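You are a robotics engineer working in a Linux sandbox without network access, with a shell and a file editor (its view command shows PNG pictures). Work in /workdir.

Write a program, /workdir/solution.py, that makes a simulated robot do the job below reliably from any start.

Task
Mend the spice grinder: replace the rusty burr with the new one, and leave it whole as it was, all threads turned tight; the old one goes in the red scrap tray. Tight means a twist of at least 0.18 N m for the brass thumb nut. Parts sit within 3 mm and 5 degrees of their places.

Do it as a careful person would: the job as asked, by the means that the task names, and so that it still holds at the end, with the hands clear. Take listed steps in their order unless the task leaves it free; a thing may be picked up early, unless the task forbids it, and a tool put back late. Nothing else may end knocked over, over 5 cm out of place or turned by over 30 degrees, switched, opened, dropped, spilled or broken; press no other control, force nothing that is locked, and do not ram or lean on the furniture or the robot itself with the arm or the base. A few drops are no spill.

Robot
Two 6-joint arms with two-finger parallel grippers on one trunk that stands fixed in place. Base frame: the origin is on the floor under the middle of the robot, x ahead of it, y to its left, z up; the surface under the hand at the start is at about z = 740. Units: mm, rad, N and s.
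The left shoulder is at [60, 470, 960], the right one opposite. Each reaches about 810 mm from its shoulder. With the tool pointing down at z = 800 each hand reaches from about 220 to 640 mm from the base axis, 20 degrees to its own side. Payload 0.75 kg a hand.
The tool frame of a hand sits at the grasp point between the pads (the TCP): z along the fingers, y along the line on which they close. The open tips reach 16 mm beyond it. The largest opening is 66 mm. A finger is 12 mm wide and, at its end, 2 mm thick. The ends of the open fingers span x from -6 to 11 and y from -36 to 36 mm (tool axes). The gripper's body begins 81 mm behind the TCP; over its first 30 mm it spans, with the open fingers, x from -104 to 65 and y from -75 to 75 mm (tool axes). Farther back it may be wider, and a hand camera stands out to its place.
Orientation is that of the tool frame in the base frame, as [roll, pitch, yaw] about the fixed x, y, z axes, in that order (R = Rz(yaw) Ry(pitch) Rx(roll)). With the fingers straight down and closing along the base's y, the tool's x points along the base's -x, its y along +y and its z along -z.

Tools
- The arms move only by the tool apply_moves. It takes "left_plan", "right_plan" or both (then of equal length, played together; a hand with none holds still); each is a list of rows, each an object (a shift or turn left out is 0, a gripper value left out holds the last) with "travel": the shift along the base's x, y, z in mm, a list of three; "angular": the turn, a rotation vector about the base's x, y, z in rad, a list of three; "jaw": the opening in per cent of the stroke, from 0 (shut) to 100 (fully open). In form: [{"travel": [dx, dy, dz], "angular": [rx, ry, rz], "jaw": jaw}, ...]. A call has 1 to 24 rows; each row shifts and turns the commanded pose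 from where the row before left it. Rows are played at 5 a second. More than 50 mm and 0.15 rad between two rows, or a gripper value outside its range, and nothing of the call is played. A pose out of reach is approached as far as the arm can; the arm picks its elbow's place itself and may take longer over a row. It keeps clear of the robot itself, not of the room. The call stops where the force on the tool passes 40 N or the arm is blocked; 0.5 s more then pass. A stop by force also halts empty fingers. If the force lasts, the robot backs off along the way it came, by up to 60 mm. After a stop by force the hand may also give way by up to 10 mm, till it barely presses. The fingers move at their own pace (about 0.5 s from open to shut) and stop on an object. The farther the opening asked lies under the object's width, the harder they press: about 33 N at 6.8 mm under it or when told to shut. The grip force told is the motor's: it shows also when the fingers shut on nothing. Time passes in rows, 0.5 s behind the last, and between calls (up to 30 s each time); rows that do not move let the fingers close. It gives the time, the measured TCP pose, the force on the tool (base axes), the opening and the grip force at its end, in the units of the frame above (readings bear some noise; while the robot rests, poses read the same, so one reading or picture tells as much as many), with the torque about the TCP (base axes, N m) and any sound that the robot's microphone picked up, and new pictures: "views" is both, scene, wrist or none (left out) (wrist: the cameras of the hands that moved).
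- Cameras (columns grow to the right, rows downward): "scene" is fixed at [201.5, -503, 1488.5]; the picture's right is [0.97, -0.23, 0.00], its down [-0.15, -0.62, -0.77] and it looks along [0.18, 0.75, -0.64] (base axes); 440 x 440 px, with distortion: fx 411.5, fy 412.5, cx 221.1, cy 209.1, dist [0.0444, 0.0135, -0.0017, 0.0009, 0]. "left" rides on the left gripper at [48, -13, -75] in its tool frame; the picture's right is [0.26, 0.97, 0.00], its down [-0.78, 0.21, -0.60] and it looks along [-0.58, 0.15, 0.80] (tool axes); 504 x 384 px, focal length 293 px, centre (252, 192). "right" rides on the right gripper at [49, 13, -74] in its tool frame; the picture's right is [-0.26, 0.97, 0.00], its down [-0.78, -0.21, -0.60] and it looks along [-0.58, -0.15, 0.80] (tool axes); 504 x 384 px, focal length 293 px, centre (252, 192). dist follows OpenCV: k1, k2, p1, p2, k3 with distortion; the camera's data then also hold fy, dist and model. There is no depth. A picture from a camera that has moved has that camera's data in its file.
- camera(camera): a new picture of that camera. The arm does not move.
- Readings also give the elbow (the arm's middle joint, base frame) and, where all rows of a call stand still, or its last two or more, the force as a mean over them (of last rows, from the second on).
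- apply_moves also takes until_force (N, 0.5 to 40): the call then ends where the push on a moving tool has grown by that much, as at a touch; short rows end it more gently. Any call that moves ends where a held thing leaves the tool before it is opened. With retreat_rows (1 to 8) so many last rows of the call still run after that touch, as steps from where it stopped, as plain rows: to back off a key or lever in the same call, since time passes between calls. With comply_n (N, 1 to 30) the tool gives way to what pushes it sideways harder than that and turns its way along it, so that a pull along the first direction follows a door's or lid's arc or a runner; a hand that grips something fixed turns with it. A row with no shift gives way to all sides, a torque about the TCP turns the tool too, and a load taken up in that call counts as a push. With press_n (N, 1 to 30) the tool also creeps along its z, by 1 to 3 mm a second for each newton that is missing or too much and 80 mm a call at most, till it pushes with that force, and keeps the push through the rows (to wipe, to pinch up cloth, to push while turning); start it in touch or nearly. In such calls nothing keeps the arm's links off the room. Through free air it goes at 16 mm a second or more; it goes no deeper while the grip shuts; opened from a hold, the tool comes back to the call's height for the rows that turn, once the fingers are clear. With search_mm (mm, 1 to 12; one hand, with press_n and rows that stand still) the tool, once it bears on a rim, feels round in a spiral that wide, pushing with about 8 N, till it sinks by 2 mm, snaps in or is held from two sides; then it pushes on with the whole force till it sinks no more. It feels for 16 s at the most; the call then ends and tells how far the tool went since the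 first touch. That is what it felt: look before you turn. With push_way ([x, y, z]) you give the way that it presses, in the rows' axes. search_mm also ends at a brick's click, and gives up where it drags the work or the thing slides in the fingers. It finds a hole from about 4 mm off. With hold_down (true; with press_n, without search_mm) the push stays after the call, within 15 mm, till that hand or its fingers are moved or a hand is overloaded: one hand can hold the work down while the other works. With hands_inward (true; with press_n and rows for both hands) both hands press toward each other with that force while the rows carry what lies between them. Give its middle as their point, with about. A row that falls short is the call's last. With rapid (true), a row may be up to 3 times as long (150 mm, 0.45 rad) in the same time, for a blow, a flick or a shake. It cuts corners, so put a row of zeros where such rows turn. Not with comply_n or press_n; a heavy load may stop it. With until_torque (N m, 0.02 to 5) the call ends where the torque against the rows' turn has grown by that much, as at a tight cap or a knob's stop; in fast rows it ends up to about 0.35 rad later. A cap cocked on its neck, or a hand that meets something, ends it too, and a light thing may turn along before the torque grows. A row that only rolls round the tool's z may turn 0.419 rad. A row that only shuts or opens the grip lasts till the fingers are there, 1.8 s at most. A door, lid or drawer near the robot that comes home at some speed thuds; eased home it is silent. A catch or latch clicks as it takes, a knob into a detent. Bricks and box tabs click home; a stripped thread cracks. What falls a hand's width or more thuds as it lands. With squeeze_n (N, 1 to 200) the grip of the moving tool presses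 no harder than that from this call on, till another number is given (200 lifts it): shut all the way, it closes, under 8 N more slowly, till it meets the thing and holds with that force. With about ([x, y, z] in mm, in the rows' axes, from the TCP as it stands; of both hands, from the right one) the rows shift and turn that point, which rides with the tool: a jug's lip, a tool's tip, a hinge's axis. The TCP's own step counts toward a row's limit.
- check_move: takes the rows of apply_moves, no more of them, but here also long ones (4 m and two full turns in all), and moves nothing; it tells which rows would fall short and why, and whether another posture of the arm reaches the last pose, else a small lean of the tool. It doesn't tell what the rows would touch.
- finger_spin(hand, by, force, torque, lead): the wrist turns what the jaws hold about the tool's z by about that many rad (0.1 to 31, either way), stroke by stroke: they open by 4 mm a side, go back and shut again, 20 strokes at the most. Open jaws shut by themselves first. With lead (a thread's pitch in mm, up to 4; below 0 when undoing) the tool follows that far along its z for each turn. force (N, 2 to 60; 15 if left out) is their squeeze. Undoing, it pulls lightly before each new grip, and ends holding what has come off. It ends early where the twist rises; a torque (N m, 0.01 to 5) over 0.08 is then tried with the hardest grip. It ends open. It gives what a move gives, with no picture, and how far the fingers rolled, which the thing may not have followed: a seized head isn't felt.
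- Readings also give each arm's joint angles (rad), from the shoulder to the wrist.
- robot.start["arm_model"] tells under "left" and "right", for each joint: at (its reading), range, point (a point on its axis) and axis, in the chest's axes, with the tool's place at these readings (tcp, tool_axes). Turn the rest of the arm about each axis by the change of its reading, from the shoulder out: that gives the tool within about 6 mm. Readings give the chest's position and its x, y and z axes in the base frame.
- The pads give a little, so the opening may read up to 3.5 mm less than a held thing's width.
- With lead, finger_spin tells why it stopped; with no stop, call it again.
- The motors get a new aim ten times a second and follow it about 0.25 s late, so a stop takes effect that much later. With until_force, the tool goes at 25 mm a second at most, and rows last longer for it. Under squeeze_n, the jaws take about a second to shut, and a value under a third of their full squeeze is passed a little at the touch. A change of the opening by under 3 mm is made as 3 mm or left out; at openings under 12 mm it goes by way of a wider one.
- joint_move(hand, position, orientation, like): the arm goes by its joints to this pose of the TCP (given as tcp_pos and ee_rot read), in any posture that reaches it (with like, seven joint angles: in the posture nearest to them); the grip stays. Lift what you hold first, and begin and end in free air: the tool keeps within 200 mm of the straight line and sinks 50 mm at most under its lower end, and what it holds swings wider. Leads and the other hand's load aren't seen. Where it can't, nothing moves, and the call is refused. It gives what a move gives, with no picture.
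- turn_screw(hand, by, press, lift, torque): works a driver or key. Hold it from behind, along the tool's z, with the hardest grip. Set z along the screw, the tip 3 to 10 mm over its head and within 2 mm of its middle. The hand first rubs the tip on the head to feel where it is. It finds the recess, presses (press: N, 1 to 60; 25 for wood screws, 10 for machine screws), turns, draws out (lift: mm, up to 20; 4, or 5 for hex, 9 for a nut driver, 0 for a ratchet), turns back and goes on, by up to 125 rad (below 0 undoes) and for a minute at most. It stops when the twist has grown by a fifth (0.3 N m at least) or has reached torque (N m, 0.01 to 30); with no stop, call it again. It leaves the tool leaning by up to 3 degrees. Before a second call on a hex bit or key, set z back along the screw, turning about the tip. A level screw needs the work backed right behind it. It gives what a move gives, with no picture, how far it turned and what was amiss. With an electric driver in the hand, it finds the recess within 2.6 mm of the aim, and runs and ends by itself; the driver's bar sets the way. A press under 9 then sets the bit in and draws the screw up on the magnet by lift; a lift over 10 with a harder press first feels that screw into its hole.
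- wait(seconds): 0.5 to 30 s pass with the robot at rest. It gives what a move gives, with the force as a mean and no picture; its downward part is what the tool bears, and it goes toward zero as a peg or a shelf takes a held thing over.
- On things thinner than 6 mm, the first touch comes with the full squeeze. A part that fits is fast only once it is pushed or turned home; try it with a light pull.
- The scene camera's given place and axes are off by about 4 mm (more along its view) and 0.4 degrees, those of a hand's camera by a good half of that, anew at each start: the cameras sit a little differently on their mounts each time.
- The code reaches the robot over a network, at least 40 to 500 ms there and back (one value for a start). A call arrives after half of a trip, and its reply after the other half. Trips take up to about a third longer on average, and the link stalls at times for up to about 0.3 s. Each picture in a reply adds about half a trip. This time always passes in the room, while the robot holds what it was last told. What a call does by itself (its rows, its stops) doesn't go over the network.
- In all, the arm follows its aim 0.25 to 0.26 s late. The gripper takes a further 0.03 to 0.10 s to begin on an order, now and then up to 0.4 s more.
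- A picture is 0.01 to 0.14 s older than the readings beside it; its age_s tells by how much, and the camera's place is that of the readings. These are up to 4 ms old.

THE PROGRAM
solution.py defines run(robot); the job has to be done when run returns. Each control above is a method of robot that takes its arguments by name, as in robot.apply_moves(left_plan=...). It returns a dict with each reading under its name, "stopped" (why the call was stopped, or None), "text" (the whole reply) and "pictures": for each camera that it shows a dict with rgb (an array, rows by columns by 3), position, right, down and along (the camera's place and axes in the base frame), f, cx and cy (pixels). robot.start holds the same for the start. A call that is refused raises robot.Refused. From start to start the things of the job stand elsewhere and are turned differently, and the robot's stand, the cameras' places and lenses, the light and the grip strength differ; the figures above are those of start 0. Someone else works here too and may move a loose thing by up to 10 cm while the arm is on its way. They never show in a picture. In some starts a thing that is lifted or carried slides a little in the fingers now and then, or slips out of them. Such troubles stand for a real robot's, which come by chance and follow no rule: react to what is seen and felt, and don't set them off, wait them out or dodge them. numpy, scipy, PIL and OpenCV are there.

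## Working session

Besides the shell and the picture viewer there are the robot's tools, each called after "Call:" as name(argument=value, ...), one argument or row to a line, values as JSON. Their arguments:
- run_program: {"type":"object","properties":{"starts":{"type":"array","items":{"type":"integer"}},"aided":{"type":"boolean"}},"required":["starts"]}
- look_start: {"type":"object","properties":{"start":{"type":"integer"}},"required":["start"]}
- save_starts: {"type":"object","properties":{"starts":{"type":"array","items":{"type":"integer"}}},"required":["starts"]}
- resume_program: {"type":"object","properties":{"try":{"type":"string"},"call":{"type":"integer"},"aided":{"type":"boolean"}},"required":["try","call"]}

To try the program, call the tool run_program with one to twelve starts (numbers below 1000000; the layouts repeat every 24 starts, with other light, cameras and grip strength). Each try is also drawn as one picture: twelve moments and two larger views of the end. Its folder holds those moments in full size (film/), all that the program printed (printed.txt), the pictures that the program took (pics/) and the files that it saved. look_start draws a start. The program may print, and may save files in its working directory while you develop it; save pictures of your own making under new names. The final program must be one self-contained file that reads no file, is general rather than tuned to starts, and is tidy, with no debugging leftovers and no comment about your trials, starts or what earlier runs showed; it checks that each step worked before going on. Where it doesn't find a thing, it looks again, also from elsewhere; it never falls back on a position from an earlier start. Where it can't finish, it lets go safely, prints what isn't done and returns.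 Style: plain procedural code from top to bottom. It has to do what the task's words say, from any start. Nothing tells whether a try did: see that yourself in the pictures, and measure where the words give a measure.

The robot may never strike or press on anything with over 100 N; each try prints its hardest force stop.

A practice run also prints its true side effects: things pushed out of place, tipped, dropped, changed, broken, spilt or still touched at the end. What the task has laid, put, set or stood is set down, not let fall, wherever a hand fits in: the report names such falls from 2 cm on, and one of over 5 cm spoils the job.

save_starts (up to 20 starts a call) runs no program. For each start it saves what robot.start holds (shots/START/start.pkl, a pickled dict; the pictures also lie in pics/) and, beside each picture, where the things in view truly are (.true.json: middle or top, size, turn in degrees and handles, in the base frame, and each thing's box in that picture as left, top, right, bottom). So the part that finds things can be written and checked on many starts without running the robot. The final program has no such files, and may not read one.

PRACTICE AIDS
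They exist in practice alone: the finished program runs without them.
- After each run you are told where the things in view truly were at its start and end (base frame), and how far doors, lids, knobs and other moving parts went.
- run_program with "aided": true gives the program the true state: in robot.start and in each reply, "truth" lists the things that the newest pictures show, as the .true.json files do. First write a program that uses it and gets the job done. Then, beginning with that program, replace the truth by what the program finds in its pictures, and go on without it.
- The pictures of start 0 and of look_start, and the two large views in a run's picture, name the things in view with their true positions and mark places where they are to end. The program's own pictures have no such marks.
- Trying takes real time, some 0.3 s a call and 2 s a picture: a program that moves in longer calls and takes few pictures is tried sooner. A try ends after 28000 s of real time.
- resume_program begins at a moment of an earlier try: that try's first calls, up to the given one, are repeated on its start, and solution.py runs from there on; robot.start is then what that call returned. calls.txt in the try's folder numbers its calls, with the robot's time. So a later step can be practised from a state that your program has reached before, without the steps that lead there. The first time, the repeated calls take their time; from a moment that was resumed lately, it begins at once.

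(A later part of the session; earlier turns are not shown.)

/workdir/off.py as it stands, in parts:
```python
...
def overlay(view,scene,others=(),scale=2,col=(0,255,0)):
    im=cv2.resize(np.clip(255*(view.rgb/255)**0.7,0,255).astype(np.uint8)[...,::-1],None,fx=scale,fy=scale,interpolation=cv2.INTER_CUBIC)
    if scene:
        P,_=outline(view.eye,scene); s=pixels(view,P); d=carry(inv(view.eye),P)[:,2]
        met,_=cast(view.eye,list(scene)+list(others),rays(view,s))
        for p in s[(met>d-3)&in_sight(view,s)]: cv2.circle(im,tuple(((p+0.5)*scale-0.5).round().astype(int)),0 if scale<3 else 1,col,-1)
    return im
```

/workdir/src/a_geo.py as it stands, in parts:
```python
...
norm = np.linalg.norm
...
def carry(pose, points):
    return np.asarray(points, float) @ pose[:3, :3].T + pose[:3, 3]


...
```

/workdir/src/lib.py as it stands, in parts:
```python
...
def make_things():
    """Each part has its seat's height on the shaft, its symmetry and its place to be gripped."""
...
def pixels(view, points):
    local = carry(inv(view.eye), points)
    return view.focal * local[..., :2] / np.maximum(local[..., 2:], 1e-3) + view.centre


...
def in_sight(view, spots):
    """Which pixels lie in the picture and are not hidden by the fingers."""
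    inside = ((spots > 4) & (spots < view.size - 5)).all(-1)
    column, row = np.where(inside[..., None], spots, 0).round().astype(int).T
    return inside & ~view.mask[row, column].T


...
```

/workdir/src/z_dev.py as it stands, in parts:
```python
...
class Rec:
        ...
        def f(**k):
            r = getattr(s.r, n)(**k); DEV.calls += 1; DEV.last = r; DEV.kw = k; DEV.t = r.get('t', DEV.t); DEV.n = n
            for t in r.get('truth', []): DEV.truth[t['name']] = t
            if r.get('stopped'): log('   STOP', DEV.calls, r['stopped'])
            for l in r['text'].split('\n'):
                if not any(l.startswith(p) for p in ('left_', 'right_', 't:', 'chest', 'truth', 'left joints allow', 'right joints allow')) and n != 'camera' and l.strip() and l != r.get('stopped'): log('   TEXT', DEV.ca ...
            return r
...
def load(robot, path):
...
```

```bash
cd /workdir/src; cat f_find.py g_hand.py
```

```text
# ---------------------------------------------------------------- finding things

def middle_of(item):
    return carry(item.pose, (item.low + item.high) / 2 + (0, 0, 70 * (item.name == "grinder")))


def group_of(job, item):
    return grinder(job) if item is job.base else [item]


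def shift_group(group, motion):
    for item in group:
        item.pose = motion @ item.pose


def rest_of(job, group):
    return scene_of(item for item in job.things if not any(item is one for one in group))


def stand(job, item, place, yaw):
    """Take a thing to stand upright on the table at this place."""
    pose = upright((place[0], place[1], TABLE), yaw)
    if item.pose is None:
        for part in group_of(job, item):
            part.pose = raised(np.eye(4), 0 if part is item else part.seat)
    shift_group(group_of(job, item), pose @ inv(item.pose))


def best_match(job, view, item, span):
    """Try a standing thing at all its turns; give the motion that matches best, and how well."""
    scene, middle = scene_of(group_of(job, item)), middle_of(item)
    tries = []
    count = 24 // item.folds
    for yaw in (np.arange(count) - count // 2) * np.pi / 12:
        turn = turned_about(middle, (0, 0, yaw))
        shift, score = match(view, moved(scene, turn), middle, span)
        tries.append((shift @ turn, score))
    return max(tries, key=lambda one: one[1])


def locate(job, view, item, wide=False):
    """Correct a standing thing's pose from a picture; tell whether it was seen for sure."""
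    stand(job, item, item.pose[:3, 3], yaw_of(item.pose))
    group, middle = group_of(job, item), middle_of(item)
    level = (1, 0.005, 0.005) if job.main else (20, 0.06, 0.06)
    for sweep in (False, True)[wide:]:
        start = best_match(job, view, item, 120)[0] if sweep else np.eye(4)
        turn = 0.02 if item is job.base and not sweep else 0.2
        motion, share = fit(view, moved(scene_of(group), start), rest_of(job, group),
                            frame(carry(start, middle)), (10, 10, *level, turn))
        if share > 0.38:
            shift_group(group, motion @ start)
            return True
    return False


def tints(view):
    """Masks of a picture by kind of colour, judged against the table's own colour."""
    smooth = cv2.GaussianBlur(view.rgb, (3, 3), 0) + 4
    red, green, blue = cv2.split(smooth)
    yellow = (green > 1.25 * blue) & (green > 0.7 * red) & (green < 1.1 * red) & (green > 70)
    usual = np.median(smooth[yellow], axis=0) if yellow.sum() > 500 else COLOURS[0]
    red, green, blue = cv2.split((smooth / usual).astype(np.float32))
    warmth, blueness = red / green, 2 * blue / (red + green)
    grey = (usual[0] + usual[1]) / (2 * usual[2])
    masks = {
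        "table": (abs(warmth - 1) < 0.17) & (abs(green - 1) < 0.42) & (blueness > 0.65)
        & (blueness < 0.45 + 0.55 * grey),
        "red": warmth > 2.4, "copper": warmth > 1.45, "iron": (green < 0.5) & (warmth < 1.3),
        "brass": (blueness < 0.65) & (warmth < 1.6),
        "steel": (blueness > 0.3 + 0.7 * grey) & (green > 0.4),
    }
    return {name: mask & ~view.mask for name, mask in masks.items()}


def map_room(job, views):
    """Note the table's spots that are bare or under known things, and how deep in them each lies."""
    for view in views:
        spots = pixels(view, GRID).astype(np.float32)
        job.bare |= cv2.remap(tints(view)["table"].astype(np.uint8), spots, None, cv2.INTER_NEAREST)
    job.bare |= (distance(GRID.reshape(-1, 3), obstacles(job)) < 25).reshape(job.bare.shape)
    bare = np.pad(cv2.morphologyEx(job.bare, cv2.MORPH_CLOSE, np.ones((5, 5))), 1)
    inside, outside = (cv2.distanceTransform(mask, cv2.DIST_L2, 5) for mask in (bare, 1 - bare))
    job.room = 5 * (inside - outside)[1:-1, 1:-1]


def sightings(job, views, item):
    """Poses at which the pictures may show a thing, the likeliest first."""
    size = (item.high - item.low)[:2].prod() ** 0.5
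    found = []
    stand(job, item, (0, 0), 0)
    height = middle_of(item)[2]
    for view in views:
        masks = tints(view)
        blobs = cv2.morphologyEx(masks[item.tint].astype(np.uint8), cv2.MORPH_OPEN, np.ones((2, 2)))
        blobs = cv2.morphologyEx(blobs, cv2.MORPH_CLOSE, np.ones((5, 5)))
        _, _, shapes, centres = cv2.connectedComponentsWithStats(blobs)
        for (left, top, width, tall, area), centre in zip(shapes[1:], centres[1:]):
            place = on_level(view, centre, height)
            across = size * view.focal / carry(inv(view.eye), place)[2]
            around = masks["table"][max(top - 8, 0):top + tall + 8, max(left - 8, 0):left + width + 8]
            if (0.04 < area / across ** 2 < 2 and 180 < place[0] < 760 and abs(place[1]) < 750
                    and around.sum() > 2 * (width + tall)):
                stand(job, item, place, 0)
                shift_group(group_of(job, item), frame(place - middle_of(item)))
                motion, score = best_match(job, view, item, 0.3 * across + 4)
                found.append((score, motion @ item.pose))
    poses = []
    for score, pose in sorted(found, key=lambda one: -one[0]):
        if score > 0.3 and all(norm(gap(pose, other)[:3]) > 40 for other in poses):
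            poses.append(pose)
    return poses


def survey(job, round_):
    """Overlook the table with both hands, from other places in each round."""
    views = []
    for arm in job.arms:
        use(job, arm)
        radius = (300, 440, 370)[round_ % 3]
        for swing in ((1.05, 0.52, 0), (1.15, 0.8, 0.45, 0.05), (1.25, 0.9, 0.3, -0.3))[round_ % 3]:
            travel(job, arm, outlook(arm, swing, radius))
            views.append(steady_look(arm))
    return views


def steady_look(arm):
    play(arm, [arm.aim])
    return look(arm)


def nearest_arm(job, point):
    return min(job.arms, key=lambda arm: norm(np.asarray(point)[:2] - arm.points[1][:2]))


def inspect(job, item):
    """Look at a thing from near by; tell whether it is there."""
    arm = nearest_arm(job, item.pose[:3, 3])
    use(job, arm)
    for swing in (0, 0.6, -0.6):
        pose = viewpoint(job, arm, middle_of(item), 60 + norm(item.high) * 0.9, swing)
        if pose is not None:
            travel(job, arm, pose)
            return locate(job, steady_look(arm), item, wide=True)
    return False


def search(job, item, views=()):
    """Find a thing in the given pictures, or else in new ones."""
    for round_ in range(4):
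        for pose in sightings(job, views, item)[:3]:
            stand(job, item, pose[:3, 3], yaw_of(pose))
            if inspect(job, item):
                return
        for part in group_of(job, item):
            part.pose = None
        if round_ < 3:
            views = survey(job, round_ + 1)
    raise Trouble(f"the {item.name} was not found")


# ---------------------------------------------------------------- gauging the arms

def gauge_camera(arm, views):
    """Find where the camera sits from the outline of the open fingers."""
    view = SimpleNamespace(**vars(views[0]))
    view.rgb = np.sort([one.rgb for one in views], axis=0)[-1]
    view.eye, view.mask = arm.camera, np.zeros_like(view.mask)
    fingers = [block("black", finger_corners(view.width, side, FINGER)) for side in (-1, 1)]
    shift = np.zeros(3)
    for reach in (18, 10, 5, 3):
        edges = find_edges(view, [(fingers, frame(shift))], [], reach)
        if edges:
            edges.points = edges.points - shift
            plain = edges.points[:, 2] > np.where(edges.points[:, 0] > 3, -20, -40)
            shift = refine(lambda v: misses(view, edges, frame(v))[plain], shift, np.full(3, 3.0),
                           reach / 6, 1.0)
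    arm.mount[:3] = arm.seen_mount = -shift


def gauge_arms(job, views):
    """Fit the joints' offsets, the cameras' mounts and the grinder's pose to views of it."""
    def apply(values):
        for arm, own in zip(job.arms, values[3:].reshape(2, 12)):
            arm.offsets, arm.mount = own[:6], own[6:] + np.r_[arm.seen_mount, 0, 0, 0]
        for view in views:
            view.eye = tool(view.arm, view) @ camera_on(view.arm)
        return anchor @ upright((*values[:2], 0), values[2])

    def all_misses(values):
        pose = apply(values)
        return np.concatenate([misses(view, view.edges, pose) for view in views])

    anchor = upright((*job.base.pose[:2, 3], TABLE), yaw_of(job.base.pose))
    values = np.concatenate([np.zeros(3)] + [np.r_[arm.offsets, arm.mount - np.r_[arm.seen_mount, 0, 0, 0]]
                                             for arm in job.arms])
    spread = np.r_[50, 50, 0.5, ([0.02, 0.008, 0.008, 0.04, 0.03, 0.05] + [0.5] * 3 + [0.004] * 3) * 2]
    for scale in (20, 3, 1):
        values = refine(all_misses, values, spread, scale, 0.05)
    shift_group(grinder(job), apply(values) @ inv(job.base.pose))
    return np.median(abs(all_misses(values)))


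def circle_grinder(job, main):
    """Pictures of the grinder from several sides, with both hands."""
    views = []
    for arm in sorted(job.arms, key=lambda one: one is main):
        use(job, arm)
        sides = [(0, -1.4, 0), (0.7, 0, 0.5), (0, 0, 0), (-0.7, 0, 0.5), (0, 1.4, 0)]
        if arm is main:
            sides = [(0, -2.3, 0), (0.8, 0, 0.6), (0, 0, 0), (-0.8, 0, 0.6), (0, 1.2, 0), (0, 2.3, 0)]
        for swing, roll, pitch in sides:
            pose = viewpoint(job, arm, middle_of(job.base), 150, swing, roll, pitch)
            if pose is not None:
                travel(job, arm, pose)
                views.append(steady_look(arm))
    return views


def trace_grinder(job, view):
    """Note the grinder's edges in a picture; tell how well each of its quarter turns matches."""
    place_camera(view)
    scene, middle = scene_of(grinder(job)), middle_of(job.base)
    shift = match(view, scene, middle, 70)[0]
    motion, share = fit(view, moved(scene, shift), [], frame(carry(shift, middle)),
                        (30, 30, 30, 0.1, 0.1, 0.2), (12, 8, 5, 3, 2))
    scene, pose = moved(scene, motion @ shift), motion @ shift @ job.base.pose
    view.edges = find_edges(view, scene, [], 2) if share > 0.35 else None
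    if not view.edges:
        return np.zeros(4)
    view.edges.points = carry(inv(pose), view.edges.points)
    return np.array([match(view, moved(scene, pose @ quarter @ inv(pose)),
                           carry(pose, (0, 0, 120)), 2)[1] for quarter in QUARTERS])


def calibrate(job):
    """Gauge the arms on the grinder, and make sure which way its crank points."""
    main = nearest_arm(job, job.base.pose[:3, 3])
    views = circle_grinder(job, main)
    for _ in range(2):
        votes, traced, miss = 0, [], np.inf
        for view in views[::-1]:
            votes = votes + trace_grinder(job, view)
            if view.edges:
                traced.append(view)
                miss = gauge_arms(job, traced)
        pose = job.base.pose
        shift_group(grinder(job), pose @ QUARTERS[votes.argmax()] @ inv(pose))
        if votes.argmax() == 0:
            break
    counts = [sum(view.arm is arm for view in traced) for arm in job.arms]
    if miss > 1.5 or min(counts) < 1 or sum(counts) < 6:
        raise Trouble("the arms could not be gauged on the grinder")
    job.main = main


def get_bearings(job):
    views = survey(job, 0)
    for arm in job.arms:
        gauge_camera(arm, [view for view in views if view.arm is arm])
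    for view in views:
        place_camera(view)
    search(job, job.base, views)
    calibrate(job)
    for view in views:
        place_camera(view)
    for item in (job.new, job.tray):
        search(job, item, views)
    map_room(job, views)


# ---------------------------------------------------------------- choosing grips and places

def places_for(job, part, where):
    """The poses that a part may take on the grinder or in the tray."""
    if where == "tray":
        return [job.tray.pose @ upright((0, 0, 4), yaw) for yaw in np.arange(12) * np.pi / 6]
    count = 1 if part is job.hopper else min(part.folds, 12)
    return [job.base.pose @ upright((0, 0, part.seat), yaw)
            for yaw in np.arange(count) * 2 * np.pi / count]


def strain(job, arm, part, grip, pose, where):
    """How awkward it is to hold a part so at a place; infinite where it cannot be done."""
    hand = pose @ inv(grip)
    lean = np.arccos(min(1.0, -hand[2, 2]))
    if not reachable(arm, hand) or (where == "grinder" and lean > (0.05 if part is job.nut else 0.4)):
        return np.inf
    near = {"table": [], "tray": [job.tray.name],
            "grinder": ["shaft"] + [item.name for item in grinder(job)[1:]]}[where]
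    room = clearance(job, arm, hand, part.grip_width + 20, near + [part.name])
    top = raised(hand, STUD_TOP - part.seat - part.bore if where == "grinder" else 30)
    return (2 * lean + 0.3 * abs(solve(arm, hand)[5]) + max(0, stretch(arm, top) - 570) / 25
            + max(0, 12 - room) / 5 if room > 1 else np.inf)


def best_place(job, arm, part, grip, where):
    """The least awkward pose on the grinder or in the tray, with its strain."""
    if where == "grinder" and arm is not job.main:
        return np.inf, None
    return min(((strain(job, arm, part, grip, pose, where), pose)
                for pose in places_for(job, part, where)), key=lambda one: one[0])


def choose_grip(job, part, where):
    """The arm, and the part's pose in its tool, best suited to take the part where it is to go."""
    options = []
    for arm in [job.main] if part.place == "grinder" else job.arms:
        for pitch, yaw in product(np.arange(6) * 0.15, np.radians(part.grip_yaws)):
            grip = frame(part.pad) @ inv(pointing_down((0, 0, part.grip_height), yaw, pitch))
            options.append((strain(job, arm, part, grip, part.pose, part.place), arm, grip))
    best, choice = np.inf, None
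    for cost, arm, grip in sorted(options, key=lambda one: one[0]):
        if cost < best:
            onward = 0 if where == "table" else min(best_place(job, arm, part, grip, where)[0], 6)
            if cost + onward < best:
                best, choice = cost + onward, (arm, grip)
    if choice is None:
        raise Trouble(f"the {part.name} is out of reach")
    return choice


def parking_place(job, arm, taker):
    """A free place on the table for the held part, handy for the arm that is to take it next."""
    part, spots = arm.held, GRID[::3, ::3].reshape(-1, 3)
    free = np.minimum(room_at(job, spots), distance(spots, obstacles(job))) - part.high[0]
    away = norm(spots[:, :2] - taker.points[1][:2], axis=1)
    cost = (abs(away - 420) + 0.2 * norm(spots - part.pose[:3, 3], axis=1)
            + 3 * np.maximum(0, 70 - free))
    for index in np.argsort(cost):
        if free[index] > 20 and norm(spots[index, :2] - arm.points[1][:2]) < 720:
            facing = bearing(arm, spots[index]) - yaw_of(tool(arm)) + np.pi + yaw_of(part.pose)
            for swing in (0, 0.7, -0.7):
                pose = upright(spots[index], facing + swing)
                if strain(job, arm, part, arm.grip, pose, "table") < 3.5:
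                    return pose
    raise Trouble(f"there is no free place for the {part.name}")


# ---------------------------------------------------------------- taking and putting down

def sense_grip(job, arm, view):
    """See how the held part lies in the fingers."""
    part = arm.held


def close_on(job, arm, part):
    set_jaw(arm, 0)
    if abs(arm.width - part.grip_width) > 3.5:
        set_jaw(arm, part.grip_width + 20)
        raise Trouble(f"the fingers missed the {part.name}")
    arm.grip = inv(tool(arm)) @ part.pose
    arm.grip[1, 3] -= carry(arm.grip, (0, 0, part.grip_height))[1]
    arm.held, part.place = part, "hand"
    part.pose = tool(arm) @ arm.grip


def let_go(arm, place, rise=4):
    """Open the fingers, taking back the push with which the part was set down."""
    part = arm.held
    arm.held, part.place = None, place
    set_jaw(arm, part.grip_width + 20, rise)


def reach_for(job, part, where):
    """Bring the open fingers round a part, looking at it on the way; give the arm."""
    whole = job.base if part.place == "grinder" else part
    for _ in range(5):
        arm, grip = choose_grip(job, part, where)
        use(job, arm)
        set_jaw(arm, part.grip_width + 26)
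        expected = part.pose
        travel(job, arm, raised(part.pose @ inv(grip), 56))
        reset_aim(arm)
        if not locate(job, steady_look(arm), whole):
            search(job, whole)
            continue
        change = gap(expected, part.pose)
        if norm(change[:3]) > 8 or norm(change[3:]) > 0.3:
            continue
        move(arm, raised(part.pose @ inv(grip), 25), step=12)
        settle(arm, raised(part.pose @ inv(grip), 25), 2.5)
        move(arm, raised(part.pose @ inv(grip), 2), step=6, until_force=12)
        if not arm.stopped and locate(job, steady_look(arm), whole):
            if norm(gap(tool(arm), part.pose @ inv(grip))[:3]) < 8:
                settle(arm, part.pose @ inv(grip), 1.1)
                return arm
        move(arm, raised(tool(arm), 50), step=12)
    raise Trouble(f"the fingers did not get round the {part.name}")


def lower(arm, pose):
    """Lower the held part onto a pose till it bears; tell how far above it that is."""
    for depth in (5, 11):
        move(arm, raised(pose, -depth) @ inv(arm.grip), step=3, until_force=6)
        if arm.stopped or arm.held.pose[2, 3] > pose[2, 3] - depth + 3:
            break
    return arm.held.pose[2, 3] - pose[2, 3]


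def set_down(job, arm, pose, place):
    part = arm.held
    travel(job, arm, raised(pose, 45) @ inv(arm.grip))
    sense_grip(job, arm, steady_look(arm))
    move(arm, raised(pose, 12) @ inv(arm.grip), step=8)
    settle(arm, raised(pose, 12) @ inv(arm.grip), 2)
    if lower(arm, pose) > 6:
        move(arm, raised(tool(arm), 40), step=10)
        raise Trouble(f"something is in the way of the {part.name}")
    let_go(arm, place)
    part.pose = upright((*part.pose[:2, 3], pose[2, 3]), yaw_of(part.pose))
    move(arm, raised(tool(arm), 50), step=12)


def put_in_tray(job, arm):
    for _ in range(3):
        cost, pose = best_place(job, arm, arm.held, arm.grip, "tray")
        if cost == np.inf:
            return
        expected = job.tray.pose
        travel(job, arm, raised(pose, 110) @ inv(arm.grip))
        if not locate(job, steady_look(arm), job.tray):
            search(job, job.tray)
        elif norm(gap(expected, job.tray.pose)[:3]) < 10:
            return set_down(job, arm, job.tray.pose @ inv(expected) @ pose, "tray")
```

```bash
cd /workdir/src; cat h_shaft.py i_job.py x2.py z_dev.py build.sh
```

```text
# ---------------------------------------------------------------- work on the shaft

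def height_of(part):
    return part.pose[2, 3] - TABLE


def on_shaft(job, arm, height, yaw):
    """The tool's pose that holds the part upright on the shaft's axis, its foot at a height."""
    return upright(carry(job.base.pose, (0, 0, height)), yaw) @ inv(arm.grip)


def draw_off(job, arm):
    """Lift the held part straight up and off the shaft."""
    part = arm.held
    yaw = yaw_of(part.pose)
    for height in (STUD_TOP - part.bore + 4, STUD_TOP + 20):
        for _ in range(6):
            if height_of(part) > height - 4:
                break
            move(arm, on_shaft(job, arm, height, yaw), step=5, until_force=14)
        else:
            lower(arm, raised(job.base.pose, part.seat) @ upright((0, 0, 0), yaw - yaw_of(job.base.pose)))
            let_go(arm, "lost")
            raise Trouble(f"the {part.name} sticks on the shaft")


def slide_on(job, arm, seat):
    """Thread the held part onto the shaft and push it home; tell whether it went."""
    part = arm.held
    turn = yaw_of(seat) - yaw_of(job.base.pose)
    travel(job, arm, on_shaft(job, arm, STUD_TOP + 30, yaw_of(seat)))
    entry = STUD_TOP - part.bore
    for height in (STUD_TOP + 15, entry + 6, entry + 6):
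        view = steady_look(arm)
        sense_grip(job, arm, view)
        if not locate(job, view, job.base) and height > entry + 6:
            search(job, job.base)
            return False
        yaw = yaw_of(job.base.pose) + turn
        settle(arm, on_shaft(job, arm, height, yaw), 0.8, 7)
    home = STUD_TOP - 5 if part is job.nut else part.seat
    for _ in range(4):
        if lower(arm, upright(carry(job.base.pose, (0, 0, home)), yaw)) < 2:
            return True
        sense_grip(job, arm, steady_look(arm))
        if height_of(part) > home + 2:
            down = arm.read[:3, :3] @ tool(arm)[:3, :3].T @ (0, 0, -1)
            play(arm, [arm.aim] * 2, press_n=10, search_mm=3, push_way=down.tolist())
        if height_of(part) < home + 2:
            return True
    draw_off(job, arm)
    return False


def read_shaft(job, view, part):
    """Measure how high and how turned a part sits on the shaft; tell whether it is seen there."""
    yaw = yaw_of(part.pose) - yaw_of(job.base.pose)
    part.place, part.pose = "grinder", job.base.pose @ upright((0, 0, part.seat), yaw)
    locate(job, view, job.base)
    tries = []
    for height in {part.seat, part.seat + 6, part.seat + 11, max(part.seat, SHOULDER - part.bore)}:
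        pose = job.base.pose @ upright((0, 0, height), yaw)
        motion, share = fit(view, [(part.solids, pose)], rest_of(job, [part]), pose,
                            (0.5, 0.5, 2, 0.01, 0.1 if part is job.crank else 0.01, 0.1))
        score = match(view, [(part.solids, motion @ pose)], pose[:3, 3], 1)[1]
        tries.append((share, motion @ pose))
    share, pose = max(tries, key=lambda one: one[0])
    part.pose = upright(carry(job.base.pose, (0, 0, pose[2, 3] - TABLE)), yaw_of(pose))
    return share > 0.3


def roll(arm, angle, pace=0.41, **options):
    """Turn the tool about its own axis; angles above zero screw in."""
    turns = np.linspace(0, angle, int(abs(angle) / pace) + 2)[1:]
    play(arm, [arm.aim @ frame(turn=(0, 0, turn)) for turn in turns], **options)


def regrip_nut(job, arm, wrist, height):
    """Open, swing the wrist to an angle, centre the fingers on the nut and close again."""
    nut = job.nut
    if arm.held:
        let_go(arm, "grinder", 0)
    roll(arm, arm.angles[5] - wrist)
    nut.pose = raised(job.base.pose, height)
    locate(job, steady_look(arm), job.base)
    place = carry(nut.pose, (0, 0, nut.grip_height))
    settle(arm, pointing_down(place, yaw_of(tool(arm)) + np.pi) @ frame(-np.array(nut.pad)), 1.3)
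    close_on(job, arm, nut)


def unscrew(job, arm):
    """Turn the nut till it can be lifted."""
    nut, height = job.nut, height_of(job.nut)
    for _ in range(15):
        regrip_nut(job, arm, -SWING / 2, height)
        roll(arm, -SWING)
        height = min(height + PITCH * SWING / (2 * np.pi), NUT_FREE)
        if height > NUT_FREE - 1.2:
            rest = tool(arm)
            move(arm, raised(rest, 7), step=2)
            if tool(arm)[2, 3] > rest[2, 3] + 3.5:
                return
            move(arm, raised(rest, -2), step=2)
    let_go(arm, "grinder", 0)
    raise Trouble("the thumb nut does not come off")


def tighten(job, arm):
    """Run the nut down its thread, then turn it on in small steps till its twist is felt."""
    height = NUT_FREE
    for _ in range(16):
        regrip_nut(job, arm, SWING / 2, height)
        roll(arm, SWING, 0.41 if height > job.nut.seat + 2 else 0.17, until_torque=0.2)
        height = max(height - PITCH * (SWING / 2 - arm.angles[5]) / (2 * np.pi), job.nut.seat)
        if arm.stopped or arm.moment[2] > 0.2:
            twists = []
            for _ in range(6):
                roll(arm, 0.05)
                twists.append(arm.moment[2])
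                if len(twists) > 1 and min(twists[-2:]) > TWIST:
                    return
    let_go(arm, "grinder", 0)
    raise Trouble("the thumb nut does not get tight")


def mount(job, arm):
    """Put the held part in its seat, if it is held fit for that, and see that it sits right."""
    part = arm.held
    cost, seat = best_place(job, arm, part, arm.grip, "grinder")
    if cost > 6:
        return
    turn = inv(job.base.pose) @ seat
    if not slide_on(job, arm, seat):
        return
    if part is job.nut:
        tighten(job, arm)
    let_go(arm, "grinder", 0 if part is job.nut else 4)
    move(arm, raised(tool(arm), 45), step=12)
    seen = read_shaft(job, steady_look(arm), part)
    error = gap(job.base.pose @ turn, part.pose)
    move(arm, raised(tool(arm), max(0, TABLE + STUD_TOP + 40 - tool(arm)[2, 3])), step=15)
    if not seen or abs(error[2]) > 3.5 or (part is not job.nut and abs(error[5]) > 0.07):
        print(f"the {part.name} does not sit right", seen, error)
    part.pose = job.base.pose @ turn


# ---------------------------------------------------------------- the job

def find_lost(job, part):
    """Look for a part that has slipped: on the shaft if it was over it, else on the table."""
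    last = part.pose[:3, 3]
    if norm(last[:2] - job.base.pose[:2, 3]) < 20:
        travel(job, job.main, viewpoint(job, job.main, middle_of(job.base), 130))
        if read_shaft(job, steady_look(job.main), part):
            return
    part.pose, part.place = None, "table"
    arm, views = nearest_arm(job, last), []
    use(job, arm)
    for swing, roll_ in ((0, 0), (0, 1.4), (0, -1.4)):
        pose = viewpoint(job, arm, np.r_[last[:2], TABLE], 260, swing, roll_)
        if pose is not None:
            travel(job, arm, pose)
            views.append(steady_look(arm))
    search(job, part, views)


def take(job, part, where):
    """Grip a part and lift it clear."""
    if part.place == "lost":
        find_lost(job, part)
    arm = reach_for(job, part, where)
    mounted = part.place == "grinder"
    if mounted and part is job.nut:
        unscrew(job, arm)
    else:
        close_on(job, arm, part)
    sense_grip(job, arm, steady_look(arm))
    if mounted:
        draw_off(job, arm)
    else:
        move(arm, raised(tool(arm), 30), step=10)


def put(job, arm, where):
    """Put the held part where it belongs, or else on the table to be taken anew."""
    if where == "tray":
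        put_in_tray(job, arm)
    if where == "grinder":
        mount(job, arm)
    if arm.held:
        taker = nearest_arm(job, job.tray.pose[:3, 3]) if where == "tray" else job.main
        set_down(job, arm, parking_place(job, arm, taker), "table")


def back_off(job):
    """Raise the hands that are down among the things."""
    for arm in job.arms:
        if not arm.held and arm.width < 30:
            set_jaw(arm, 40)
        height = tool(arm)[2, 3]
        if height < TABLE + 250:
            move(arm, raised(tool(arm), min(110, TABLE + 260 - height)), step=15)


def deliver(job, part, where):
    """Bring a part to the table, the tray or the grinder, starting over after a mishap."""
    for _ in range(10):
        try:
            if part.place != "hand":
                take(job, part, where)
            put(job, next(arm for arm in job.arms if arm.held), where)
            if part.place == where:
                return
        except Trouble as trouble:
            print(f"{trouble}; trying again")
            back_off(job)
    raise Trouble(f"the {part.name} could not be brought to the {where}")



class Quit(Exception): pass
def sense_grip(job, arm, view):
    if abs(DEV.err[2]) > 2.5 and arm.held is not job.crank or abs(DEV.err[2]) > 12:
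        log('   SLIDE', arm.held.name, DEV.err)
        if arm.held is not job.crank:
            arm.grip = inv(tool(arm)) @ raised(arm.held.pose, DEV.err[2]); arm.held.pose = tool(arm) @ arm.grip
_find_lost = find_lost
def find_lost(job, part):
    snapshot(job, 'lost ' + part.name); log('   LOST at', part.pose[:3, 3] - job.base.pose[:3, 3])
    try: _find_lost(job, part)
    except Trouble as e:
        snapshot(job, 'notfound'); raise Quit(str(e))
    snapshot(job, 'found ' + part.name)
    t = [t for n, t in DEV.truth.items() if part.name in n][0]
    builtins.print('found', DEV.calls, part.name, part.place, part.pose[:3, 3], t['centre'], t['tilt'])
    if t['tilt'] > 20: raise Quit('lying')
def body(robot):
    job = fresh(robot); get_bearings(job); snapshot(job, 'bearings')
    for part, where in ((job.nut, 'table'), (job.crank, 'table'), (job.hopper, 'table'), (job.old, 'tray'), (job.new, 'grinder'), (job.hopper, 'grinder'), (job.crank, 'grinder'), (job.nut, 'grinder')):
        deliver(job, part, where); snapshot(job, 'done ' + part.name)
    use(job, None)
def run(robot): dev_run(robot, body)
# ================= dev harness
import pickle, time, traceback, os, builtins
np.set_printoptions(precision=1, suppress=True, linewidth=200)
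DEV = SimpleNamespace(calls=0, job=None, views=[], t0=time.time(), truth={}, t=0, quiet=False, n='', log=None)
def log(*a):
    if DEV.log is None: DEV.log = open('log.txt', 'w')
    builtins.print(*a, file=DEV.log, flush=True)
def print(*a):
    log('PRINT', *a); builtins.print(*a)
class Rec:
    def __init__(s, r): s.r = r; s.start = r.start; s.Refused = r.Refused
    def __getattr__(s, n):
        def f(**k):
            r = getattr(s.r, n)(**k); DEV.calls += 1; DEV.last = r; DEV.kw = k; DEV.t = r.get('t', DEV.t); DEV.n = n
            for t in r.get('truth', []): DEV.truth[t['name']] = t
            if r.get('stopped'): log('   STOP', DEV.calls, r['stopped'])
            for l in r['text'].split('\n'):
                if not any(l.startswith(p) for p in ('left_', 'right_', 't:', 'chest', 'truth', 'left joints allow', 'right joints allow')) and n != 'camera' and l.strip() and l != r.get('stopped'): log('   TEXT', DEV.calls, l[:300])
            return r
        return f
_take = take_readings
def take_readings(arm, reply):
    _take(arm, reply)
    if DEV.job is not None and 'joint_move' in DEV.n: note(arm)
_play = play
def play(arm, aims, *a, **k):
    _play(arm, aims, *a, **k); note(arm)
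def note(arm):
    if DEV.job is not None and not DEV.quiet:
        import sys
        T = tool(arm); s = ''
        f = sys._getframe(1); names = []
        while f and len(names) < 3:
            if f.f_code.co_name not in ('play', 'move', 'f', 'take_readings'): names.append(f.f_code.co_name)
            f = f.f_back
        if arm.held and DEV.job.base.pose is not None:
            P = inv(DEV.job.base.pose) @ arm.held.pose
            if norm(P[:2, 3]) < 30: s = f'rel {P[:3, 3]} {np.degrees([-P[1, 2], P[0, 2], yaw_of(P)])}'
        log(f'{DEV.calls:4d} {DEV.t:6.1f} {arm.name[0]} {"/".join(names[:2])} {T[:3, 3]} q5 {arm.angles[5]:.2f} w {arm.width} F {arm.force} M {(arm.moment*100).round().astype(int)} sl {(lag_of(arm)*1000).round().astype(int) if hasattr(arm, "aim") else 0}', s)
_view_of = view_of
def view_of(arm, picture):
    v = _view_of(arm, picture); v.call = DEV.calls
    j = DEV.job
    DEV.views.append(dict(view=v, call=DEV.calls, fits=[], truth=dict(DEV.truth), things={t.name: (None if t.pose is None else t.pose.copy(), t.place) for t in j.things}, offsets=arm.offsets.copy(), mount=arm.mount.copy(), eye=v.eye.copy()))
    if arm.held:
        for n, t in DEV.truth.items():
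            if 'centre' in t and arm.held.name.split()[-1] in n and (arm.held.name in n or 'burr' not in n):
                h = arm.held; c = carry(h.pose, (h.low + h.high) / 2)
                b = DEV.truth.get('spice grinder base'); off = np.r_[np.array(b['centre'][:2]) - j.base.pose[:2, 3], 0]
                DEV.err = np.array(t['centre']) - c - off; DEV.views[-1]['err'] = DEV.err; DEV.views[-1]['grip'] = arm.grip.copy(); DEV.views[-1]['held'] = h.name
                log('       T', n, DEV.err, 'tool', DEV.err @ tool(arm)[:3, :3], f"yaw {(t['yaw'] - np.degrees(yaw_of(h.pose)) + 180) % 360 - 180:.1f} tilt {t['tilt']} vs {np.degrees(tilt_of(h.pose)):.1f}")
    return v
_fit = fit
def fit(view, scene, others, pivot, spread, *a, **k):
    m, share = _fit(view, scene, others, pivot, spread, *a, **k)
    name = [t.name for t in DEV.job.things if t.solids is scene[0][0]]
    d = inv(pivot) @ m @ pivot
    log(f'       fit {view.call} {name} share {share:.2f} moved {d[:3, 3]} {np.degrees(gap(np.eye(4), d)[3:])}')
    for v in DEV.views:
        if v['view'] is view: v['fits'].append(dict(scene=scene, others=others, motion=m, share=share, eye=view.eye.copy(), pivot=pivot, spread=spread, name=name))
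    return m, share
def strip(job):
    rs = [a.robot for a in job.arms]
    for a in job.arms: a.robot = None
    return rs
def snapshot(job, name):
    rs = strip(job); pickle.dump(job, open(f'state_{DEV.calls}.pkl', 'wb'))
    for a, r in zip(job.arms, rs): a.robot = r
    log(f'== {name}: call {DEV.calls} t {DEV.t} real {time.time()-DEV.t0:.0f} cpu {time.process_time():.0f}')
    for t in job.things:
        if t.pose is not None: log('      S', t.name, t.place, t.pose[:3, 3], f'yaw {np.degrees(yaw_of(t.pose)):.1f} tilt {np.degrees(tilt_of(t.pose)):.1f}')
    for a in job.arms: log('      S', a.name, np.degrees(a.offsets), a.mount[:3], np.degrees(a.mount[3:]))
    truth('')
def truth(*names):
    for n, t in DEV.truth.items():
        if 'centre' in t and any(k in n for k in names): log('       TT', n, t['centre'], t['yaw'], t['tilt'], t['foot_top_z'])
def dump():
    if DEV.job is None: return
    strip(DEV.job)
    for v in DEV.views: v['view'].rgb = v['view'].rgb.astype(np.uint8)
    pickle.dump(DEV.views, open('views.pkl', 'wb'))
def fresh(robot):
    job = make_things(); job.arms = [make_arm(robot, n) for n in ('left', 'right')]; DEV.job = job
    return job
def load(robot, path):
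    job = pickle.load(open(path, 'rb')); DEV.calls = int(path.split('_')[-1][:-4]); new = make_things()
    for a, b in zip(job.things, new.things):
        vars(a).update({k: v for k, v in vars(b).items() if k not in ('pose', 'place')})
    for k, v in vars(new).items():
        if k not in vars(job): setattr(job, k, v)
    for a in job.arms: a.robot = robot
    DEV.job = job
    return job
def dev_run(robot, body):
    try: body(Rec(robot))
    except Exception as e:
        log(traceback.format_exc()); builtins.print('EXC', DEV.calls, repr(e))
        if DEV.job is not None: snapshot(DEV.job, 'exception')
    dump()
#!/bin/bash
cd /workdir/src; cat [a-y]_*.py > lib.py; if [ -n "$1" ]; then cat lib.py z_dev.py "$@" > ../solution.py; else cp lib.py ../solution.py; fi; python3 -m pyflakes ../solution.py 2>/dev/null; python3 -m py_compile ../solution.py
```

```bash
cd /workdir; cat scale.py resid.py extract.py crop.py ov.py lg.sh; ls; ls dev tries 2>/dev/null | head -80
```

```text
exec(open('/workdir/off.py').read())
V=pickle.load(open('/workdir/dev/small_021.pkl','rb')); job=make_things()
for t in (job.old,job.new,job.hopper,job.crank,job.nut,job.tray):
    if len(sys.argv)>1 and not any(a in t.name for a in sys.argv[1:]): continue
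    R=[]
    for v in V:
        fs=[f for f in v['fits'] if f['name']==[t.name]]
        if not fs or v['things'][t.name][1]!='table' or fs[-1]['share']<0.27: continue
        tr=[x for n,x in v['truth'].items() if t.name in n and 'centre' in x][0]
        P=fs[-1]['motion']@fs[-1]['pose']
        if tr['tilt']>3 or norm(carry(P,(t.low+t.high)/2)[:2]-tr['centre'][:2])>20: continue
        view=SimpleNamespace(**vars(v['view'])); view.rgb=view.rgb.astype(np.float32); view.eye=v['eye']
        # slide the pose along the ray back to table height
        c=carry(P,(0,0,t.high[2]/2 if t is not job.crank else 6)); ray=c-view.eye[:3,3]; P=upright(P[:3,3]+ray*(740-P[2,3])/ray[2],yaw_of(P))
        m,share=fit(view,[(t.solids,P)],[],frame(carry(P,(t.low+t.high)/2)),(10,10,10,0.005,0.005,0.2))
        R.append((-ray[2],(m@P)[2,3]-740,share,v['view'].eye[1,3]))
    R=np.array(R)
    for lo,hi in ((0,112),(112,170),(170,400)):
        s=R[(R[:,0]>lo)&(R[:,0]<=hi)]
        if len(s): print(f'{t.name:11s} n {len(s):2d} dist {s[:,0].mean():.0f} dz {np.median(s[:,1]):5.1f} sd {s[:,1].std():.1f} share med {np.median(s[:,2]):.2f} min {s[:,2].min():.2f}')
exec(open('/workdir/off.py').read())
from collections import defaultdict
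V=pickle.load(open('/workdir/dev/small_021.pkl','rb')); job=make_things()
for t in (job.old,job.new,job.hopper,job.crank,job.nut):
    if len(sys.argv)>1 and not any(a in t.name for a in sys.argv[1:]): continue
    G=defaultdict(list); S=defaultdict(int)
    for v in V:
        fs=[f for f in v['fits'] if f['name']==[t.name]]
        if not fs or v['things'][t.name][1]!='table' or fs[-1]['share']<0.27: continue
        tr=[x for n,x in v['truth'].items() if t.name in n and 'centre' in x][0]
        P=fs[-1]['motion']@fs[-1]['pose']
        if tr['tilt']>3 or norm(carry(P,(t.low+t.high)/2)[:2]-tr['centre'][:2])>20: continue
        view=SimpleNamespace(**vars(v['view'])); view.rgb=view.rgb.astype(np.float32); view.eye=v['eye']
        c=carry(P,(0,0,t.high[2]/2 if t is not job.crank else 6)); ray=c-view.eye[:3,3]; P=upright(P[:3,3]+ray*(740-P[2,3])/ray[2],yaw_of(P))
        m,share=fit(view,[(t.solids,P)],[],frame(carry(P,(t.low+t.high)/2)),(10,10,0.01,0.001,0.001,0.2)); P=m@P
        e=find_edges(view,[(t.solids,P)],[],6); L=carry(inv(P),e.points)
        ctr=np.zeros_like(L); key=[]
        if t is job.crank: ctr[L[:,0]>70,0]=85
        D=L-ctr; D[:,2]=0; r=norm(D,axis=1); D/=r[:,None]
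        bar=np.zeros(len(L),bool)
        if t is job.crank: bar=np.isclose(abs(L[:,1]),5.7,atol=0.01)
        if t is job.hopper: bar=np.isclose(abs(L[:,0]),5.8,atol=0.01)
        ax=1 if t is job.crank else 0
        D[bar]=0; D[bar,ax]=np.sign(L[bar,ax])
        sens=((pixels(view,carry(P,L+0.1*D))-pixels(view,e.points))*e.across).sum(1)/0.1
        dr=-misses(view,e,np.eye(4))/sens
        rings={(a,b) for s in t.solids if s.faces is None for a,b in s.profile}
        for i in np.flatnonzero(abs(sens)>0.7):
            k=('bar',round(L[i,2],1)) if bar[i] else next((('ring',a,b) for a,b in rings if abs(a-r[i])<0.01 and abs(b-L[i,2])<0.01),('side',int(L[i,2]//6*6)))
            G[k].append(dr[i])
    print(t.name, '; '.join(f"{k[0]} {' '.join(f'{x:g}' for x in k[1:])}: n{len(g)} {np.median(g):+.2f} iqr{np.subtract(*np.percentile(g,[75,25])):.1f}" for k,g in sorted(G.items(),key=lambda kv:(kv[0][0],kv[0][-1])) if len(g)>40))
exec(open('/workdir/off.py').read())
import glob,os
out=[]
for d in sorted(glob.glob(f'/workdir/runs/{sys.argv[1]}_*')):
    V=pickle.load(open(d+'/views.pkl','rb')); run=os.path.basename(d)
    for v in V:
        if v['call']>640: continue
        small=[f for f in v['fits'] if f['name']!=['grinder']]
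        if small or v.get('held'):
            v['run']=run; v['view'].arm=None; v['view'].mask=v['view'].mask.copy()
            for f in v['fits']: f['others']=None; f['pose']=f['scene'][0][1]; f['scene']=None
            out.append(v)
pickle.dump(out,open(f'/workdir/dev/small_{sys.argv[1]}.pkl','wb')); print(len(out))
print({n:t.get('size') for n,t in V[-1]['truth'].items()})
exec(open('/workdir/off.py').read())
# crop.py half scale cols draw run:call:attr ... crops round the believed pose of a thing after the view's last fit of it
half=int(sys.argv[1]); sc=float(sys.argv[2]); cols=int(sys.argv[3]); draw=int(sys.argv[4]); ims=[]; job=make_things(); last=None
for a in sys.argv[5:]:
    run,call,name=a.split(':')
    if run!=last: V={v['call']:v for v in views_of(run)}; last=run
    v=V[int(call)]; view=v['view']; view.eye=v['eye']; t=getattr(job,name); t.pose=v['things'][t.name][0]
    for f in v['fits']:
        if f['name']==[t.name]: t.pose=f['motion']@f['scene'][0][1]
    im=overlay(view,[(t.solids,t.pose)] if draw else [],scale=sc)
    c=(pixels(view,middle_of(t))*sc).astype(int); h=int(half*sc)
    im=np.pad(im,((2*h,2*h),(2*h,2*h),(0,0)))[c[1]+h:c[1]+3*h,c[0]+h:c[0]+3*h].copy()
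    cv2.putText(im,a[4:],(3,12),0,0.4,(255,255,0)); ims.append(im)
while len(ims)%cols: ims.append(ims[0]*0)
cv2.imwrite('/tmp/ov.png',np.vstack([np.hstack(ims[i:i+cols]) for i in range(0,len(ims),cols)]))
exec(open('/workdir/off.py').read())
# ov.py run scale cols call[:fit] ...
V={v['call']:v for v in views_of(sys.argv[1])}; sc=float(sys.argv[2]); cols=int(sys.argv[3]); ims=[]
for a in sys.argv[4:]:
    v=V[int(a)]; view=v['view']; view.eye=v['eye']
    im=overlay(view,[],scale=sc); last={}
    for f in v['fits']: last[tuple(f['name'])]=f
    for k,f in enumerate(last.values()):
        view.eye=f['eye']; sc_=moved(f['scene'],f['motion'])
        P,_=outline(view.eye,sc_); s=pixels(view,P); d=carry(inv(view.eye),P)[:,2]
        met,_=cast(view.eye,list(sc_)+list(f['others']),rays(view,s))
        for p in s[(met>d-3)&in_sight(view,s)]: cv2.circle(im,tuple(((p+0.5)*sc-0.5).round().astype(int)),0,[(0,255,0),(255,255,0),(255,0,255)][k%3],-1)
        cv2.putText(im,f"{f['name']} {f['share']:.2f}",(3,30+14*k),0,0.45,(255,255,0))
    cv2.putText(im,a,(3,14),0,0.5,(255,255,0)); ims.append(im)
while len(ims)%cols: ims.append(ims[0]*0)
cv2.imwrite('/tmp/ov.png',np.vstack([np.hstack(ims[i:i+cols]) for i in range(0,len(ims),cols)]))
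#!/bin/bash
# lg.sh run from to : compact log
awk -v a=$2 -v b=$3 '{ if ($1 ~ /^[0-9]+$/) c=$1; if (c>=a && c<=b) print }' runs/$1/log.txt | grep -v -E "^ +(S|TT) " | sed -E 's/\[ +/[/g; s/ +\]/]/g; s/ +/ /g; s/\. / /g; s/\.\]/]/g; s/^ //' | sed -E "s/ sl \[[^]]*\]//" | cut -c1-${4:-200}
__pycache__
crop.py
dev
extract.py
lg.sh
mont.py
off.py
ov.py
ov0.py
pics
resid.py
runs
scale.py
shots
solution.py
src
src_v1
start0
tbl.py
dev:
V.pkl
V2.pkl
V3.pkl
build.sh
cal.pkl
cal2.pkl
ctl.py
geo.py
kin.py
m0.py
m1.py
small_021.pkl
state.pkl
t1.py
t10.py
t11.py
t12.py
t2.py
t3.py
t4.py
t5.py
t6.py
t7.py
t8.py
t9.py
x1.py
x2.py
x3.py
x4.py
x5.py
x6.py
```

```bash
cd /workdir; cat off.py; cat > /tmp/c1.py <<'EOF'
exec(open('/workdir/off.py').read())
V=pickle.load(open('/workdir/dev/small_021.pkl','rb')); job=make_things()
ims=[]
for t in (job.old,job.crank,job.new):
    n=0
    for v in V:
        fs=[f for f in v['fits'] if f['name']==[t.name]]
        if not fs or v['things'][t.name][1]!='table' or fs[-1]['share']<0.27: continue
        P=fs[-1]['motion']@fs[-1]['pose']
        view=SimpleNamespace(**vars(v['view'])); view.rgb=view.rgb.astype(np.float32); view.eye=v['eye']
        c=carry(P,(0,0,18) if t is not job.crank else (85,0,20))
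        if norm(c-view.eye[:3,3])>150: continue
        s=pixels(view,c)
        if not in_sight(view,s[None])[0]: continue
        sc=2;h=70
        im=overlay(view,[],scale=sc)
        cc=(s*sc).astype(int); hh=h*sc
        im=np.pad(im,((2*hh,2*hh),(2*hh,2*hh),(0,0)))[cc[1]+hh:cc[1]+3*hh,cc[0]+hh:cc[0]+3*hh].copy()
        cv2.putText(im,f"{v['run'][4:]}:{v['call']} {fs[-1]['share']:.2f}",(3,12),0,0.4,(255,255,0)); ims.append(im); n+=1
        if n==5: break
    while len(ims)%5: ims.append(ims[0]*0)
cv2.imwrite('/tmp/ov.png',np.vstack([np.hstack(ims[i:i+5]) for i in range(0,len(ims),5)]))
EOF
python3 /tmp/c1.py
```

```text
import pickle,sys,numpy as np,cv2
exec(open('/workdir/src/lib.py').read())
np.set_printoptions(precision=2, suppress=True, linewidth=200)
def views_of(run):
    V=pickle.load(open(f'/workdir/runs/{run}/views.pkl','rb'))
    for v in V: v['view'].rgb=v['view'].rgb.astype(np.float32)
    return V
def overlay(view,scene,others=(),scale=2,col=(0,255,0)):
    im=cv2.resize(np.clip(255*(view.rgb/255)**0.7,0,255).astype(np.uint8)[...,::-1],None,fx=scale,fy=scale,interpolation=cv2.INTER_CUBIC)
    if scene:
        P,_=outline(view.eye,scene); s=pixels(view,P); d=carry(inv(view.eye),P)[:,2]
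        met,_=cast(view.eye,list(scene)+list(others),rays(view,s))
        for p in s[(met>d-3)&in_sight(view,s)]: cv2.circle(im,tuple(((p+0.5)*scale-0.5).round().astype(int)),0 if scale<3 else 1,col,-1)
    return im
```

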